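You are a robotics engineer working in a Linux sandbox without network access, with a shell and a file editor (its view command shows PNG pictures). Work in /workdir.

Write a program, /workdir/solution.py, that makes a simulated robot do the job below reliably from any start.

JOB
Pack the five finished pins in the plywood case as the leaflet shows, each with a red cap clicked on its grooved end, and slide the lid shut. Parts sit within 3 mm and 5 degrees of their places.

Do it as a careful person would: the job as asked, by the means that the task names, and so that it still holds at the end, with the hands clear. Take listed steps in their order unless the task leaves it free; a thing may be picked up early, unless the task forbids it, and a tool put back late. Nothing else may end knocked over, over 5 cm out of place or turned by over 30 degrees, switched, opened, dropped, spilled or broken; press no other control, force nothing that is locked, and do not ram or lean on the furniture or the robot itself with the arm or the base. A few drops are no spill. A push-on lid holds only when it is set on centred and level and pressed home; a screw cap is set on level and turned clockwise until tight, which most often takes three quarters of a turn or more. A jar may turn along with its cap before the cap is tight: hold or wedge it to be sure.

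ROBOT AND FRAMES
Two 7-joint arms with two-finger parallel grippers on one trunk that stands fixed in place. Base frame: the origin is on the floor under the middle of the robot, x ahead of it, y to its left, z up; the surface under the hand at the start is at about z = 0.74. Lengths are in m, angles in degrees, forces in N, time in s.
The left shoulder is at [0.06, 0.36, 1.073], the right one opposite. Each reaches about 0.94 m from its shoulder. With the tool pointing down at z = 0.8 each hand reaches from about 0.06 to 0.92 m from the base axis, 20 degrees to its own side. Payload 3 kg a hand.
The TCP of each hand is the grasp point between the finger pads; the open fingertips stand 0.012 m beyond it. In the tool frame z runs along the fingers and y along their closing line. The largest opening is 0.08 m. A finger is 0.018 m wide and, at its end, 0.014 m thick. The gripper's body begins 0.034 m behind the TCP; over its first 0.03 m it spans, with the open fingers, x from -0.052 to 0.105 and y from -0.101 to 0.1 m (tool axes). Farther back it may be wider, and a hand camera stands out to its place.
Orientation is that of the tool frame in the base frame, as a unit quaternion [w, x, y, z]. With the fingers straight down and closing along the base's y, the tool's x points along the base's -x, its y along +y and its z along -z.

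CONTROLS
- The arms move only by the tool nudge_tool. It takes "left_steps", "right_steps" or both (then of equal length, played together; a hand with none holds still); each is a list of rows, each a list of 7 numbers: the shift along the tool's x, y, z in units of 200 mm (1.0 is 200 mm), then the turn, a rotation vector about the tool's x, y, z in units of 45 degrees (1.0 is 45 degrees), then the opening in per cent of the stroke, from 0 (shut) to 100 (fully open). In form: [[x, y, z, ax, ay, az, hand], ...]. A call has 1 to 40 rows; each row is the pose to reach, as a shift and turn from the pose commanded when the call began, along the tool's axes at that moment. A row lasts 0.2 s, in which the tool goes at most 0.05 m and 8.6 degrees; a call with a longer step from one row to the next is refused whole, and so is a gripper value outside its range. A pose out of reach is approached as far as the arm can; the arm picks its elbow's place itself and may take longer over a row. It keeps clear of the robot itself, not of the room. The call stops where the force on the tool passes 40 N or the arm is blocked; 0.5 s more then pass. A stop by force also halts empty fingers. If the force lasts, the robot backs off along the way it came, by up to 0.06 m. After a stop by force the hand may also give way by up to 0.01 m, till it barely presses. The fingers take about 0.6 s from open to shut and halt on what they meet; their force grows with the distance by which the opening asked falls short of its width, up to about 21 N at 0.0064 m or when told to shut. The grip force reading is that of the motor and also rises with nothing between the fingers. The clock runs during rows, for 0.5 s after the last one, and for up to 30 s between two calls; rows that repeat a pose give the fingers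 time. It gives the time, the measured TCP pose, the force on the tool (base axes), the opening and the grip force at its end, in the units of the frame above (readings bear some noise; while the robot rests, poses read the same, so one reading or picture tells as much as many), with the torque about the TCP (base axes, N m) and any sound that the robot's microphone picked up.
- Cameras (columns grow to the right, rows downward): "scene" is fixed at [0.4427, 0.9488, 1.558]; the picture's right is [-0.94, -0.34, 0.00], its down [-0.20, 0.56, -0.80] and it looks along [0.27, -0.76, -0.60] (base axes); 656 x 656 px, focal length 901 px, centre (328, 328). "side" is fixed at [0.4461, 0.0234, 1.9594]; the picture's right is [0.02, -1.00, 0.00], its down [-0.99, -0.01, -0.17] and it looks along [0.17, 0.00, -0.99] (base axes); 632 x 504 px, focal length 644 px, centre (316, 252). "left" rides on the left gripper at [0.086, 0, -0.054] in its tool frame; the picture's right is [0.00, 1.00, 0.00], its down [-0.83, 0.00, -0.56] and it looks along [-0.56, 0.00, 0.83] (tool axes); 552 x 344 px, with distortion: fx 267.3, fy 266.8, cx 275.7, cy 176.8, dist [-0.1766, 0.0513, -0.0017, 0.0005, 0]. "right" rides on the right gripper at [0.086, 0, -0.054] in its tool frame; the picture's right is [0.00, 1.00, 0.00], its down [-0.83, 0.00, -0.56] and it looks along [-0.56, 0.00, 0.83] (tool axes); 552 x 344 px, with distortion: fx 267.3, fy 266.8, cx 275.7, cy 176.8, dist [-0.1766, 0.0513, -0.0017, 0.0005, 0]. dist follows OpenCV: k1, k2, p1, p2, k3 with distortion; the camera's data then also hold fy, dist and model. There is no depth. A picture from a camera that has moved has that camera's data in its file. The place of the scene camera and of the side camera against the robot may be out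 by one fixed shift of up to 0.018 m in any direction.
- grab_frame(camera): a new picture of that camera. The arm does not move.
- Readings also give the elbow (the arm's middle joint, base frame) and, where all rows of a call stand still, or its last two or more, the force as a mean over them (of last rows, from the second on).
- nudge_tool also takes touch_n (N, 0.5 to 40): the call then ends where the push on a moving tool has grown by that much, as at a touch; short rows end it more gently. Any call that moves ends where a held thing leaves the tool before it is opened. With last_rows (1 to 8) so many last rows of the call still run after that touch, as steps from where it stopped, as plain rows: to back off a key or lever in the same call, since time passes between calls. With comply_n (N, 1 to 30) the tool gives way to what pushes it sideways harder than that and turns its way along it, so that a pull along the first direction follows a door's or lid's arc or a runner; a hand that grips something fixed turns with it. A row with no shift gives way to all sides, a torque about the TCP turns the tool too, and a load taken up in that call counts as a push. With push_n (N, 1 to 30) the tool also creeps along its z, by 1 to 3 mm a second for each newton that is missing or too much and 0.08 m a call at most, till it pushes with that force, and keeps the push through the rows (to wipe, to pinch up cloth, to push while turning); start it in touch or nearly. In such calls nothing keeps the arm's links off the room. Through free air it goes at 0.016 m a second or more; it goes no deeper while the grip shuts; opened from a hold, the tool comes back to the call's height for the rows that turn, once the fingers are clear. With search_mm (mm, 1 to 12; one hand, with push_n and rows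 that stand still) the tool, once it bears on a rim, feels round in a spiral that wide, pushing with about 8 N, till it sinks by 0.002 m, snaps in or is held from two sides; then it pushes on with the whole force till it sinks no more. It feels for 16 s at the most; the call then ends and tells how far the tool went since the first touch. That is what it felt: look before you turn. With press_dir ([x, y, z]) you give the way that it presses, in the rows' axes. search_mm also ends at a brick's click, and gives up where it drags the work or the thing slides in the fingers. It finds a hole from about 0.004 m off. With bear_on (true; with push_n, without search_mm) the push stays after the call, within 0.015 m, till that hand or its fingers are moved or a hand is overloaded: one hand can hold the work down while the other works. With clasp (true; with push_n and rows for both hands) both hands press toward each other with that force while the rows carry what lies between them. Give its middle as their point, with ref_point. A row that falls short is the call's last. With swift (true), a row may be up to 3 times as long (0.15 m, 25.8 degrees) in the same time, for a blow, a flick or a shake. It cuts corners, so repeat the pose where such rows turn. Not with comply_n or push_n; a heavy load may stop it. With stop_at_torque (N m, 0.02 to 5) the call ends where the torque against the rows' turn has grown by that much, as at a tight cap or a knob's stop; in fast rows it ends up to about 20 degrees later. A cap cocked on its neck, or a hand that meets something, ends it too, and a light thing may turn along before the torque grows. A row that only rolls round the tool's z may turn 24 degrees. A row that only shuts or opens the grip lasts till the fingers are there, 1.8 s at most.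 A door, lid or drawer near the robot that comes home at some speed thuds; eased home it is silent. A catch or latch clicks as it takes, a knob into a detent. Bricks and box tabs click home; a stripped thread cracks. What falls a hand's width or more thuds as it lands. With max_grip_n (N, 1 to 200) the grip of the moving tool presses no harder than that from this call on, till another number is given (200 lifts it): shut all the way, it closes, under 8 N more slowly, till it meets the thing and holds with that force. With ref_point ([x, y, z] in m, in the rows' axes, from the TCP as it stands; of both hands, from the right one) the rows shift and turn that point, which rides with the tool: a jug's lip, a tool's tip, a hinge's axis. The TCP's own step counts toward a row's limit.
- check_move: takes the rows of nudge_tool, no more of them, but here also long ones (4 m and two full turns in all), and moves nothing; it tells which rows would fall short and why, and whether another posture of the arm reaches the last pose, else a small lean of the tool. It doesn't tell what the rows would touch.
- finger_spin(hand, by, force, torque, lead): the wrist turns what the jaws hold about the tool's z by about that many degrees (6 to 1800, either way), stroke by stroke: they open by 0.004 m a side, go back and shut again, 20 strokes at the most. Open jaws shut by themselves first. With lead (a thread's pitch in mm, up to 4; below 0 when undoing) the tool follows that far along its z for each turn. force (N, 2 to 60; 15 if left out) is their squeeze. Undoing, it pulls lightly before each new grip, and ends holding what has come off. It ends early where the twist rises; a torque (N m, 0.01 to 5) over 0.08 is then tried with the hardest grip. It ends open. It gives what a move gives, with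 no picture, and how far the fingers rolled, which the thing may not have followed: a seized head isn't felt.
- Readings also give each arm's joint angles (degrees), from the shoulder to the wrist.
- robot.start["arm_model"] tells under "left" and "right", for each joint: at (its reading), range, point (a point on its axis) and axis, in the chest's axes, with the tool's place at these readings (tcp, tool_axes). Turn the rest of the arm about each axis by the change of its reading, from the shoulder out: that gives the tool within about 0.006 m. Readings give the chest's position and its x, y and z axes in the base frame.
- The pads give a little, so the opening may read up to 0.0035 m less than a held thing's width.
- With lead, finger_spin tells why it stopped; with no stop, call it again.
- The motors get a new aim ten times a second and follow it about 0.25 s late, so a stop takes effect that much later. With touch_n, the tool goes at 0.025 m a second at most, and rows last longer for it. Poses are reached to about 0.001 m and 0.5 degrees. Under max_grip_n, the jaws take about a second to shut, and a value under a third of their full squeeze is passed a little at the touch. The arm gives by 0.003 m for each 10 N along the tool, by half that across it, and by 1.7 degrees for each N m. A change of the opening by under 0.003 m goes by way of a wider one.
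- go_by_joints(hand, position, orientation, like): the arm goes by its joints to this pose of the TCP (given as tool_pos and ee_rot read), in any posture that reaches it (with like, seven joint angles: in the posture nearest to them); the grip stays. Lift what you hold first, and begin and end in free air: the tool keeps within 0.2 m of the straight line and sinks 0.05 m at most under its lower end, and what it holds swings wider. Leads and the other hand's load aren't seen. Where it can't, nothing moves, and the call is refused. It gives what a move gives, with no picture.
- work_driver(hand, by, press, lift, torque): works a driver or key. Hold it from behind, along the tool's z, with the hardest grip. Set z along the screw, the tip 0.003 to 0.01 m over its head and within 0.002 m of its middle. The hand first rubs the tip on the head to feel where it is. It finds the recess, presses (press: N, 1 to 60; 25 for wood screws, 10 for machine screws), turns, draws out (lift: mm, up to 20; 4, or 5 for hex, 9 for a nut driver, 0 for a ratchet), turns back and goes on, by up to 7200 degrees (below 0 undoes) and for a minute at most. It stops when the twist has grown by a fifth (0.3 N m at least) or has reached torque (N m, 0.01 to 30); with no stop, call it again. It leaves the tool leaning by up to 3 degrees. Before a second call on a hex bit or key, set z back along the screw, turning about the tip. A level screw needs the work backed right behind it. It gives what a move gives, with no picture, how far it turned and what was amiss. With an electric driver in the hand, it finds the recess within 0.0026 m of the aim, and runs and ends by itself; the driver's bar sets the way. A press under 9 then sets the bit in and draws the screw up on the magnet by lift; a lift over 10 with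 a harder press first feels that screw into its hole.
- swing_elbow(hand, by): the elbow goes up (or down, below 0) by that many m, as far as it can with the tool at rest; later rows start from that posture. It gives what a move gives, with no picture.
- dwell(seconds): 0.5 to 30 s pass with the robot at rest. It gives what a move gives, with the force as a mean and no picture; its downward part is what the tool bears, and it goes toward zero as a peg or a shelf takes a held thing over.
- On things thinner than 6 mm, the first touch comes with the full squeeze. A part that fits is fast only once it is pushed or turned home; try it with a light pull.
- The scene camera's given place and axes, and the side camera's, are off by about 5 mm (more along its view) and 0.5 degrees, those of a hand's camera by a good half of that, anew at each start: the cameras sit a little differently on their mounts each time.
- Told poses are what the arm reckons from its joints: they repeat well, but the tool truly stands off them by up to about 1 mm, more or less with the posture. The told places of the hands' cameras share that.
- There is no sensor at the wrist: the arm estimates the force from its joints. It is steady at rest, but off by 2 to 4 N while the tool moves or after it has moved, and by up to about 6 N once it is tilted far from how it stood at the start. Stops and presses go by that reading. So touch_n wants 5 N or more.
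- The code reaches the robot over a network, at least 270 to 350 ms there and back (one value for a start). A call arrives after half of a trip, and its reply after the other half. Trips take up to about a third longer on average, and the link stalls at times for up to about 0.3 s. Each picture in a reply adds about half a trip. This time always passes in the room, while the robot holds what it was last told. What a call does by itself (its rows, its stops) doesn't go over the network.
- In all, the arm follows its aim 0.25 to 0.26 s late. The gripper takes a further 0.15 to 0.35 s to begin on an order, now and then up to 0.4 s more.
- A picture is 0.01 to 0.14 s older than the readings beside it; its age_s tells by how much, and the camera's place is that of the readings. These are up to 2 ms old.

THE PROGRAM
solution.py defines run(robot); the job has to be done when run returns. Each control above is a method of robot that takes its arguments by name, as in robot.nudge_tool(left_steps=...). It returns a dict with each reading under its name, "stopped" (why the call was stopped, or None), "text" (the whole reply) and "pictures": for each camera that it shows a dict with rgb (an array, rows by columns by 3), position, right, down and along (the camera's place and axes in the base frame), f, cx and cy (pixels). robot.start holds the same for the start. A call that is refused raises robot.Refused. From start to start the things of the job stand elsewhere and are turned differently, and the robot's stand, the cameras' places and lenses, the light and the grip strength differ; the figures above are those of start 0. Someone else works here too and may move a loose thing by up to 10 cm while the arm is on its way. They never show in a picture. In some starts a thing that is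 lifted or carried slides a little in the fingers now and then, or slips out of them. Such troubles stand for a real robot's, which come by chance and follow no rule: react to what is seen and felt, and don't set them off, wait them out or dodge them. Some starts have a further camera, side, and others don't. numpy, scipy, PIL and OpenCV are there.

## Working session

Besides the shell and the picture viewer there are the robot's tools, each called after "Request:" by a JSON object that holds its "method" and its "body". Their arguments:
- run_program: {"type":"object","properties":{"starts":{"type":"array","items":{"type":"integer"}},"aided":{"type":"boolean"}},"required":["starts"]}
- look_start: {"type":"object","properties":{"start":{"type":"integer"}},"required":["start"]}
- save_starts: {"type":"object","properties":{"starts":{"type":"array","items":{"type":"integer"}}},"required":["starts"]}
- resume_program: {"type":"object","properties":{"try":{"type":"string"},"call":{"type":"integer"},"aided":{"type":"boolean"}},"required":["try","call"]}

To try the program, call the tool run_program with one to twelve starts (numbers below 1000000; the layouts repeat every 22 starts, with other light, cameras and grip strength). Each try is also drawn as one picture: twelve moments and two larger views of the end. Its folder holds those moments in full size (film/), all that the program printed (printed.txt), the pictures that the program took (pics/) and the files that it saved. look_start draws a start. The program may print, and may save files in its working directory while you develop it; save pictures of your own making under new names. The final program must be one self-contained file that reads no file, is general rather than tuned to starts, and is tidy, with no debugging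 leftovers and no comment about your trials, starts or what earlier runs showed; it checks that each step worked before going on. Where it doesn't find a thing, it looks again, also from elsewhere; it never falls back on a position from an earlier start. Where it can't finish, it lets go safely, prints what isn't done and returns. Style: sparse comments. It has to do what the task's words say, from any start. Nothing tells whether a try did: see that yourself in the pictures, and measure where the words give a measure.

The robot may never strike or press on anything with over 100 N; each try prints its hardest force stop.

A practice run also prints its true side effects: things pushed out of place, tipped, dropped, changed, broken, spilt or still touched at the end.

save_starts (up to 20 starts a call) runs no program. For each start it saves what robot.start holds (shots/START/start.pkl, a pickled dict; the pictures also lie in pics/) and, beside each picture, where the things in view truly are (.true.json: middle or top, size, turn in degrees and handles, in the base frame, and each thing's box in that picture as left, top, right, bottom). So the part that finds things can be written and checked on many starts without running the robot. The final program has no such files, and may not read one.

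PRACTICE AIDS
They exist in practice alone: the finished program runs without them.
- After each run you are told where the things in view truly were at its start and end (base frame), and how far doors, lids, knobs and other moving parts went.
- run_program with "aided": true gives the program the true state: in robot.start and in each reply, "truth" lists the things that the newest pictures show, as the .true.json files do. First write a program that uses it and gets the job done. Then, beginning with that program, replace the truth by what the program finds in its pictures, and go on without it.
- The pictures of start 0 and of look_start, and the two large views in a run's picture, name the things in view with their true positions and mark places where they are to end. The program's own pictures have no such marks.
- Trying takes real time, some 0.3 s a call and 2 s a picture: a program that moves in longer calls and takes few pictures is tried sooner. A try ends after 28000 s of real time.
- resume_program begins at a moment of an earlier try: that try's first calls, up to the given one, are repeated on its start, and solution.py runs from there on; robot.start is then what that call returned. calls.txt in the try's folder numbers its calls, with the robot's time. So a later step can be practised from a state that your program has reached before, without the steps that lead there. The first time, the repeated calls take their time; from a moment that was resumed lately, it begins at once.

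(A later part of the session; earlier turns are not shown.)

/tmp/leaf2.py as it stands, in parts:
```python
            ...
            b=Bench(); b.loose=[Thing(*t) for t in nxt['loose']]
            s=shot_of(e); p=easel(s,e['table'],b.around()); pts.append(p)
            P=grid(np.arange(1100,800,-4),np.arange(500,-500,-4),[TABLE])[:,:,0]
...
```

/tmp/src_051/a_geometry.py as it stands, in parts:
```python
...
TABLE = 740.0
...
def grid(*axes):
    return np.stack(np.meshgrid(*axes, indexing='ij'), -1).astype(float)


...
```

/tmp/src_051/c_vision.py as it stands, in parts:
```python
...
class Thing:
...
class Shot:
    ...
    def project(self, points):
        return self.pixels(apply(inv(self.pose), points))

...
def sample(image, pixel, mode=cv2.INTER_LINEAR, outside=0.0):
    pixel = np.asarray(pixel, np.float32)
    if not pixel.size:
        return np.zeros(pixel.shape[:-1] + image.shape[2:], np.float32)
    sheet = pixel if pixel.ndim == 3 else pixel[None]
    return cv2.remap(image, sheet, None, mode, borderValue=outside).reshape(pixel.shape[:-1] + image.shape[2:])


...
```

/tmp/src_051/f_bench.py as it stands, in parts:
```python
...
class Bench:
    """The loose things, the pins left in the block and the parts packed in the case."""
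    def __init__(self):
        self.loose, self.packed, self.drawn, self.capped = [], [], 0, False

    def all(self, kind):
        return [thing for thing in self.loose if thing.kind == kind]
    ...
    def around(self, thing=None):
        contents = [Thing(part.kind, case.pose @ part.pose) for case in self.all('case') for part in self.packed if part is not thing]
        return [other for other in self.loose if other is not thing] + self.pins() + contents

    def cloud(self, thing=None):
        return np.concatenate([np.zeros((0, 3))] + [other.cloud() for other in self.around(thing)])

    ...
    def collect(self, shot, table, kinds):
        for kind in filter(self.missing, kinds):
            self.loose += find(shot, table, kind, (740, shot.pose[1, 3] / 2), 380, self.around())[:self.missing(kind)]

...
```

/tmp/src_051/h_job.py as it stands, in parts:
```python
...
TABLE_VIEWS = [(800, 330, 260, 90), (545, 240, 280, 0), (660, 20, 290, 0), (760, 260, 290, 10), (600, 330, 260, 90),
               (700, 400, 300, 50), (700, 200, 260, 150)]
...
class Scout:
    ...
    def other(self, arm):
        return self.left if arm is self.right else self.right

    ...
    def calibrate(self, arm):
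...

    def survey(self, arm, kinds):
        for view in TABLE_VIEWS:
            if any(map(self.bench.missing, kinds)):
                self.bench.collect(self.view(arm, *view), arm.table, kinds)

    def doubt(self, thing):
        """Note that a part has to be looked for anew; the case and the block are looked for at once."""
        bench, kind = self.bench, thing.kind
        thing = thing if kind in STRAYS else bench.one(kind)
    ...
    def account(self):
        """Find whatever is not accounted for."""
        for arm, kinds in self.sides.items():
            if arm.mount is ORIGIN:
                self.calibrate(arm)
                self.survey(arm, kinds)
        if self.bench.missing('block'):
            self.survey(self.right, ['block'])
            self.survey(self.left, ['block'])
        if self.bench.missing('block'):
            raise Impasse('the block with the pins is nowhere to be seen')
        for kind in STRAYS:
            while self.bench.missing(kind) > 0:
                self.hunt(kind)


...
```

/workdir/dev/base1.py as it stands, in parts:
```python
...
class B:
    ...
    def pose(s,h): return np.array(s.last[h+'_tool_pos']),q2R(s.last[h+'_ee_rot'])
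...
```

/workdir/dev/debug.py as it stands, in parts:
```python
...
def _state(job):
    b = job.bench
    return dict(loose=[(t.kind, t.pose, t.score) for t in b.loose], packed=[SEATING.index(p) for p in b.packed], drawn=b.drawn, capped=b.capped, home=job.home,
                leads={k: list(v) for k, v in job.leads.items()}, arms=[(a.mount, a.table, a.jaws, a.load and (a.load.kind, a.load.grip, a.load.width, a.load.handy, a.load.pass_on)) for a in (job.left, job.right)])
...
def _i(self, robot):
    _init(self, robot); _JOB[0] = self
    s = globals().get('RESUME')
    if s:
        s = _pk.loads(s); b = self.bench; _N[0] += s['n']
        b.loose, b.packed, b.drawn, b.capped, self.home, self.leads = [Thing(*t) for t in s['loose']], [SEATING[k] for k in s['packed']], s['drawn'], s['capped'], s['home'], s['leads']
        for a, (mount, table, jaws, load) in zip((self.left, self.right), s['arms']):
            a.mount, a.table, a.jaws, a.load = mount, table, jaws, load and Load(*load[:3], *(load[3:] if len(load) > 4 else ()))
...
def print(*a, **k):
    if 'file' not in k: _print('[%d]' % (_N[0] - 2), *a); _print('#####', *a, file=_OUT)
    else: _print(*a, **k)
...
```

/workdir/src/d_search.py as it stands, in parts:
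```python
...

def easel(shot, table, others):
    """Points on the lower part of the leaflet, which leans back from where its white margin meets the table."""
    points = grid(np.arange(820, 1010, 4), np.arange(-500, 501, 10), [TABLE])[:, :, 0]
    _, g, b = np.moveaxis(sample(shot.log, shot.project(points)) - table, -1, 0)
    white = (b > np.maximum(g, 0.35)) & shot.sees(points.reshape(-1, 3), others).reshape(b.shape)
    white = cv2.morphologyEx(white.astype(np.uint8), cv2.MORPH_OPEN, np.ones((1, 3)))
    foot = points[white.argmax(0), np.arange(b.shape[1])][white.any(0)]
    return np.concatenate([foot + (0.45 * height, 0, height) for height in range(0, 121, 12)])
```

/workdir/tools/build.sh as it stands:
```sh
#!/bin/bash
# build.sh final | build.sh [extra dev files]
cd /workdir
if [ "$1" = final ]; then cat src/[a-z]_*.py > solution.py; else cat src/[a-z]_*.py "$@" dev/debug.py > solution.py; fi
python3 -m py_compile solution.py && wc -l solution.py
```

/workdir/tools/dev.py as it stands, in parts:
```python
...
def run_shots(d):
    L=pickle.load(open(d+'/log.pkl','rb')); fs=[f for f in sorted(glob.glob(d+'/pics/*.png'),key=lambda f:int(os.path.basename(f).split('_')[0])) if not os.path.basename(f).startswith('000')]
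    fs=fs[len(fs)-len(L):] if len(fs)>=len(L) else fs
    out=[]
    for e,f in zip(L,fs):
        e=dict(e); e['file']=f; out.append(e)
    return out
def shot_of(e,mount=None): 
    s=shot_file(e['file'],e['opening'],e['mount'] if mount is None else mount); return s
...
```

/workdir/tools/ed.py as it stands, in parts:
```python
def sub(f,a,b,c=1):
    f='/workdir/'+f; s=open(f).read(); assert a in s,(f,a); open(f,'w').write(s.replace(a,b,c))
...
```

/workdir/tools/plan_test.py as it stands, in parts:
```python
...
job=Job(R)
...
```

View /workdir/view/a.png

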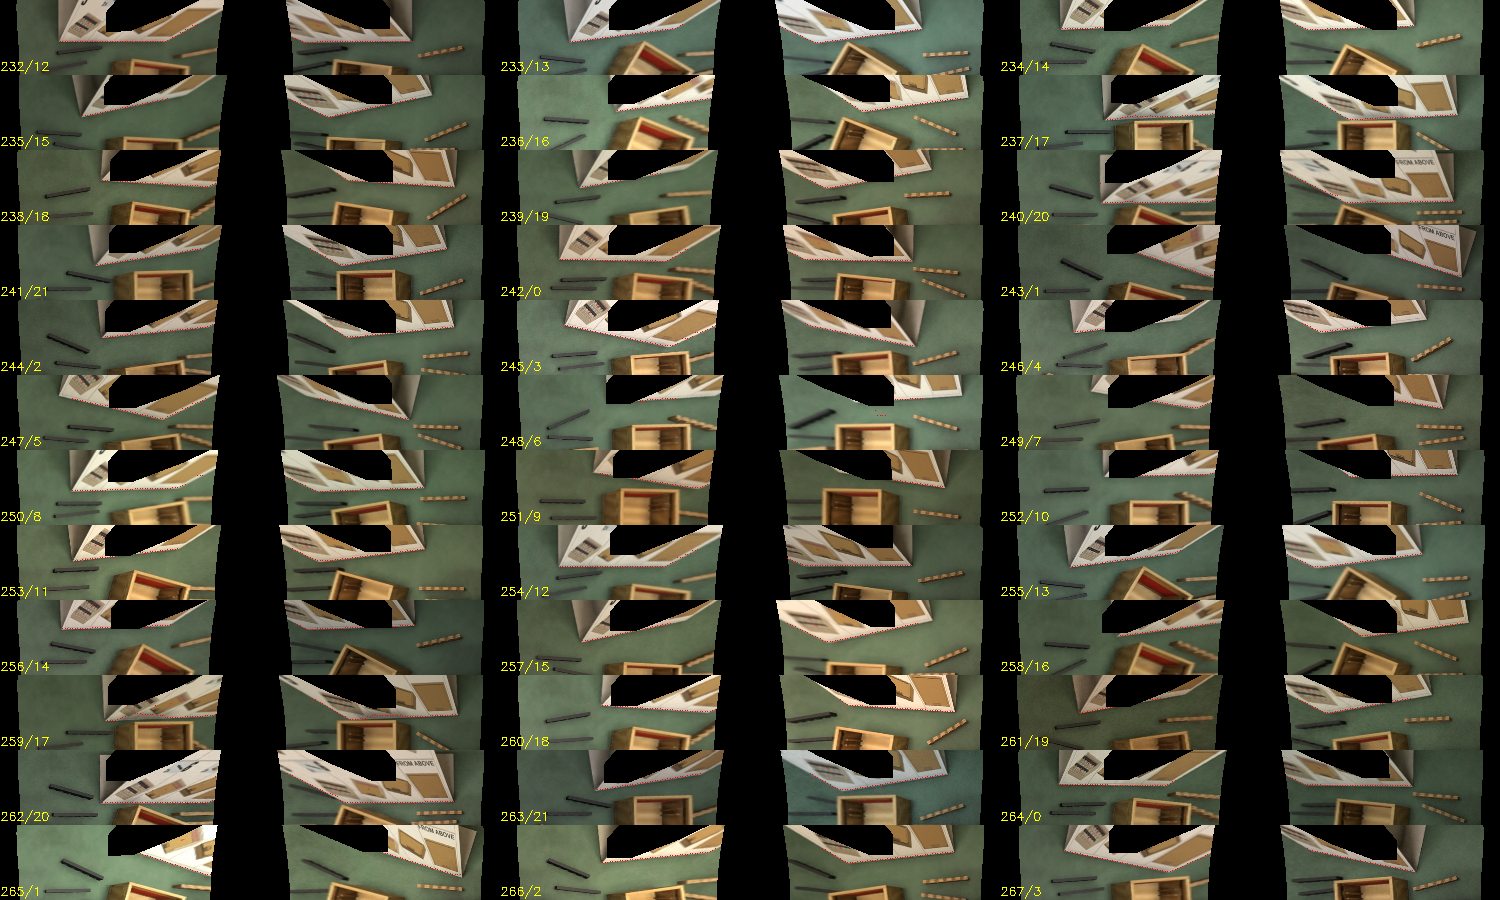

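```bash
cd /workdir && ./py - <<'EOF'
from ed import *
sub('src/d_search.py','''    _, g, b = np.moveaxis(sample(shot.log, shot.project(points)) - table, -1, 0)
    white = (b > np.maximum(g, 0.35)) & shot''','''    r, g, b = np.moveaxis(sample(shot.log, shot.project(points)) - table, -1, 0)
    white = (b > np.maximum(g, 0.35)) & (r > g + 0.15) & shot''')
sub('src/f_bench.py','''        self.loose, self.packed, self.drawn, self.capped = [], [], 0, False
''','''        self.loose, self.packed, self.drawn, self.capped = [], [], 0, False
        self.leaflet = np.zeros((0, 3))
''')
sub('src/f_bench.py','''        return np.concatenate([np.zeros((0, 3))] + [other.cloud() for other in self.around(thing)])''','''        return np.concatenate([self.leaflet] + [other.cloud() for other in self.around(thing)])''')
sub('src/h_job.py','''    def survey(self, arm, kinds):
        for view in TABLE_VIEWS:
            if any(map(self.bench.missing, kinds)):
                self.bench.collect(self.view(arm, *view), arm.table, kinds)
''','''    def survey(self, arm, kinds):
        shots = []
        for view in TABLE_VIEWS:
            if any(map(self.bench.missing, kinds)):
                shots.append(self.view(arm, *view))
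                self.bench.collect(shots[-1], arm.table, kinds)
        return shots
''')
sub('src/h_job.py','''                self.calibrate(arm)
                self.survey(arm, kinds)
''','''                self.calibrate(arm)
                for shot in self.survey(arm, kinds)[:1]:
                    self.bench.leaflet = np.r_[self.bench.leaflet, leaflet_front(shot, arm.table, self.bench.around())]
''')
sub('src/d_search.py','def easel(','def leaflet_front(')
sub('dev/debug.py','drawn=b.drawn, capped=b.capped, home=job.home,','drawn=b.drawn, capped=b.capped, home=job.home, leaflet=b.leaflet[::11*0+1].astype(np.float32),')
sub('dev/debug.py',"b = self.bench; _N[0] += s['n']","b = self.bench; _N[0] += s['n']; b.leaflet = s.get('leaflet', b.leaflet)")
EOF
sed -i 's/easel(s,/leaflet_front(s,/' /tmp/leaf2.py && cat >> /tmp/leaf2.py <<'EOF'
EOF
cat > /tmp/leaf3.py <<'EOF'
from dev import *
class R: pass
import pickle
for d in sorted(glob.glob('runs/04[289]_start*')):
    n=int(d.split('start')[1]); L=run_shots(d); pts=[]
    for side in ('left','right'):
        e=[e for e in L if e['side']==side and 'survey' in e['where']][0]
        nxt=[x for x in L if x['n']>e['n'] and x['state']][0]['state']
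        b=Bench(); b.loose=[Thing(*t) for t in nxt['loose']]
        pts.append(leaflet_front(shot_of(e),e['table'],b.around()))
    pts=np.concatenate(pts); f=pts[pts[:,2]==TABLE]
    pickle.dump(pts,open('/tmp/leaf_%d.pkl'%(n%22),'wb'))
    print(n,n%22,len(f),f[:,0].min(),end=' | ')
EOF
./py /tmp/leaf3.py; echo; cat tools/plan_test.py
```

```text
232 12 95 936.0 | 233 13 103 936.0 | 234 14 63 984.0 | 235 15 84 940.0 | 236 16 84 960.0 | 237 17 100 924.0 | 238 18 79 956.0 | 239 19 53 956.0 | 240 20 113 892.0 | 241 21 97 944.0 | 242 0 97 960.0 | 243 1 61 900.0 | 244 2 94 956.0 | 245 3 92 920.0 | 246 4 38 976.0 | 247 5 84 928.0 | 248 6 24 1004.0 | 249 7 42 972.0 | 250 8 102 940.0 | 251 9 55 952.0 | 252 10 58 996.0 | 253 11 81 960.0 | 254 12 96 936.0 | 255 13 99 936.0 | 256 14 66 988.0 | 257 15 78 940.0 | 258 16 83 960.0 | 259 17 99 920.0 | 260 18 89 956.0 | 261 19 58 956.0 | 262 20 112 892.0 | 263 21 96 944.0 | 264 0 96 960.0 | 265 1 61 904.0 | 266 2 93 956.0 | 267 3 97 920.0 | 
from dev import *
import layouts
class R:
    start=pickle.load(open('/workdir/shots/0/start.pkl','rb'))
lean=lambda t:np.degrees(np.arccos(np.clip(-t[2,2],-1,1)))
job=Job(R)
for n in (map(int,sys.argv[1:]) if sys.argv[1:] else range(22)):
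    t0=time.time()
    b=job.bench=Bench(); b.loose=true_things(n); case=b.one('case')
    try: goal,bl=work_place(b,job.tools)
    except Setback as e: print(n,e); continue
    out=f'{n} {show(case.pose)[[0,1,5]].round().astype(int)}->{show(goal)[[0,1,5]].round().astype(int)} {[t.kind for t in bl] or ""}'
    for t in bl:
        g=job.choose_grasp([t])
        if not g: out+=' NOGRASP'; continue
        arm=g.arm; arm.load=g.hold.load; b.loose.remove(t); arm.tool=t.pose@g.hold.tool; p0=t.pose
        t.pose=squared(t.kind,free_spot(b,arm,goal)@arm.load.grip); arm.load=None; b.loose.append(t)
        out+=' %.0f>%.0f%s '%(g.merit,apart(p0,t.pose),'' if t.stands() else 'NOSTAND')
    case.pose=goal
    def combs(kind):
        o=''
        for k in range(2):
          try:
            for _ in range(6):
                g=job.choose_grasp(b.all(kind))
                if g and g.hold.cost<AWKWARD: break
                t=min(b.all(kind),key=lambda c:c.pose[0,3]); arm=job.left if t.pose[1,3]>0 else job.right
                pl=rake_plan(arm,t,b)
                if not pl: raise Setback('norake')
                al,sk,p,mv=pl; o+=' [%d %d %d s%.0f i%.0f'%(al,sk,p,arm.stretch(hook(t,al,sk,p,HOOK_GAP)),arm.inward(hook(t,al,sk,p,HOOK_GAP)))
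                gl=dragged(t,mv).pose; o+=' d%.0f]'%apart(gl,t.pose); t.pose=gl
            o+=' %s%.0f/l%.0f/%.0f'%(g.arm.side[0],g.merit,lean(g.thing.pose@g.hold.tool),-g.hold.load.grip[0,3]); b.loose.remove(g.thing)
          except Setback as e: o+=' '+str(e).upper(); b.loose.remove(t)
        return o
    out+=combs('beech comb')+' |'
    for k in range(5):
        g=job.choose_grasp(b.all('cap')); out+=' %s%.0f'%(g.arm.side[0],g.merit) if g else ' NOCAP'; b.loose.remove(g.thing); b.drawn+=1
    out+=' |'+combs('black comb'); g=job.choose_grasp(b.all('lid')); out+=' lid %.0f'%g.merit if g else ' NOLID'
    print(out,'%.0fs'%(time.time()-t0),flush=True)
```

```bash
cd /workdir && ./py tools/plan_test.py > /tmp/plan_old.txt; sed -i "s|b=job.bench=Bench(); b.loose=true_things(n); case=b.one('case')|b=job.bench=Bench(); b.loose=true_things(n); case=b.one('case'); b.leaflet=pickle.load(open('/tmp/leaf_%d.pkl'%n,'rb'))|" tools/plan_test.py && ./py tools/plan_test.py > /tmp/plan_new.txt; diff <(sed 's/ [0-9]*s$//' /tmp/plan_old.txt) <(sed 's/ [0-9]*s$//' /tmp/plan_new.txt); grep -c . /tmp/plan_new.txt; grep "NO" /tmp/plan_new.txt
```

```text
2c2
< 1 [751  -5 -15]->[660 -80  -6]  r10/l0/16 r9/l4/16 | l10 l10 l10 l10 l9 | l7/l4/16 [-12 36 42 s704 i-25 d30] [0 20 42 s694 i7 d32] l-14/l8/48 lid 10
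---
> 1 [751  -5 -15]->[660 -80  -6]  r10/l0/16 r3/l8/16 | l10 l10 l10 l10 l9 | l7/l4/16 [-12 36 42 s704 i-25 d30] [0 20 42 s694 i7 d32] l-14/l8/48 lid 10
21c21
< 20 [753 -26 -20]->[690 -30   0]  r3/l0/16 r7/l8/16 | l10 l10 l10 l10 l10 | l-17/l4/48 [0 36 42 s710 i-32 d32] [0 0 42 s692 i8 d50] l2/l8/16 lid 10
---
> 20 [753 -26 -20]->[690 -30   0]  r3/l0/16 [0 0 30 s651 i-7 d45] r8/l0/16 | l10 l10 l10 l10 l10 | l-17/l4/48 NORAKE lid 10
22
20 [753 -26 -20]->[690 -30   0]  r3/l0/16 [0 0 30 s651 i-7 d45] r8/l0/16 | l10 l10 l10 l10 l10 | l-17/l4/48 NORAKE lid 10 1s
```

```bash
cd /workdir && ./py - <<'EOF'
from ed import *
sub('src/d_search.py','''    """Points on the lower part of the leaflet, which leans back from where its white margin meets the table."""
    points = grid(np.arange(820, 1010, 4), np.arange(-500, 501, 10), [TABLE])[:, :, 0]''','''    """Points on the leaflet, on the camera's side. It leans back from where its white margin meets the table."""
    points = grid(np.arange(820, 1010, 4), np.sign(shot.pose[1, 3]) * np.arange(0, 501, 10), [TABLE])[:, :, 0]''')
EOF
./py /tmp/leaf3.py; echo; ./py tools/plan_test.py > /tmp/plan_new.txt; diff <(sed 's/ [0-9]*s$//' /tmp/plan_old.txt) <(sed 's/ [0-9]*s$//' /tmp/plan_new.txt); ./py /tmp/leaf2.py | sort -k2n | awk '$2==1||$2==20||$2==12'
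```

```text
232 12 42 936.0 | 233 13 42 936.0 | 234 14 24 988.0 | 235 15 34 940.0 | 236 16 39 964.0 | 237 17 41 924.0 | 238 18 33 956.0 | 239 19 23 956.0 | 240 20 43 892.0 | 241 21 41 944.0 | 242 0 42 960.0 | 243 1 29 900.0 | 244 2 39 956.0 | 245 3 41 924.0 | 246 4 12 976.0 | 247 5 33 932.0 | 248 6 10 1004.0 | 249 7 19 972.0 | 250 8 42 940.0 | 251 9 25 956.0 | 252 10 26 1000.0 | 253 11 35 964.0 | 254 12 42 936.0 | 255 13 42 936.0 | 256 14 29 988.0 | 257 15 35 940.0 | 258 16 36 960.0 | 259 17 41 920.0 | 260 18 39 956.0 | 261 19 24 956.0 | 262 20 42 892.0 | 263 21 41 944.0 | 264 0 42 960.0 | 265 1 31 904.0 | 266 2 41 956.0 | 267 3 41 920.0 | 
2c2
< 1 [751  -5 -15]->[660 -80  -6]  r10/l0/16 r9/l4/16 | l10 l10 l10 l10 l9 | l7/l4/16 [-12 36 42 s704 i-25 d30] [0 20 42 s694 i7 d32] l-14/l8/48 lid 10
---
> 1 [751  -5 -15]->[660 -80  -6]  r10/l0/16 r3/l8/16 | l10 l10 l10 l10 l9 | l7/l4/16 [-12 36 42 s704 i-25 d30] [0 20 42 s694 i7 d32] l-14/l8/48 lid 10
21c21
< 20 [753 -26 -20]->[690 -30   0]  r3/l0/16 r7/l8/16 | l10 l10 l10 l10 l10 | l-17/l4/48 [0 36 42 s710 i-32 d32] [0 0 42 s692 i8 d50] l2/l8/16 lid 10
---
> 20 [753 -26 -20]->[690 -30   0]  r3/l0/16 [0 0 30 s651 i-7 d45] r8/l0/16 | l10 l10 l10 l10 l10 | l-17/l4/48 [0 36 42 s710 i-32 d32] [0 0 42 s692 i8 d50] l2/l8/16 lid 10
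243 1 29 [(-4.8, '48', 'grasp'), (-4.8, '49', 'set_jaws')]
265 1 31 [(-5.4, '51', 'set_jaws'), (-4.9, '50', 'grasp')]
232 12 42 [(16.5, '275', 'rake'), (23.1, '255', 'grasp')]
254 12 42 [(16.3, '273', 'rake'), (23.7, '256', 'grasp')]
240 20 43 [(-10.3, '122', 'grasp'), (-9.9, '123', 'set_jaws')]
262 20 42 [(-7.0, '85', 'grasp'), (-6.5, '86', 'set_jaws')]
```

```bash
cd /workdir && tools/build.sh && rm -rf /tmp/src_054 && cp -r src /tmp/src_054
```

```text
2083 solution.py
```

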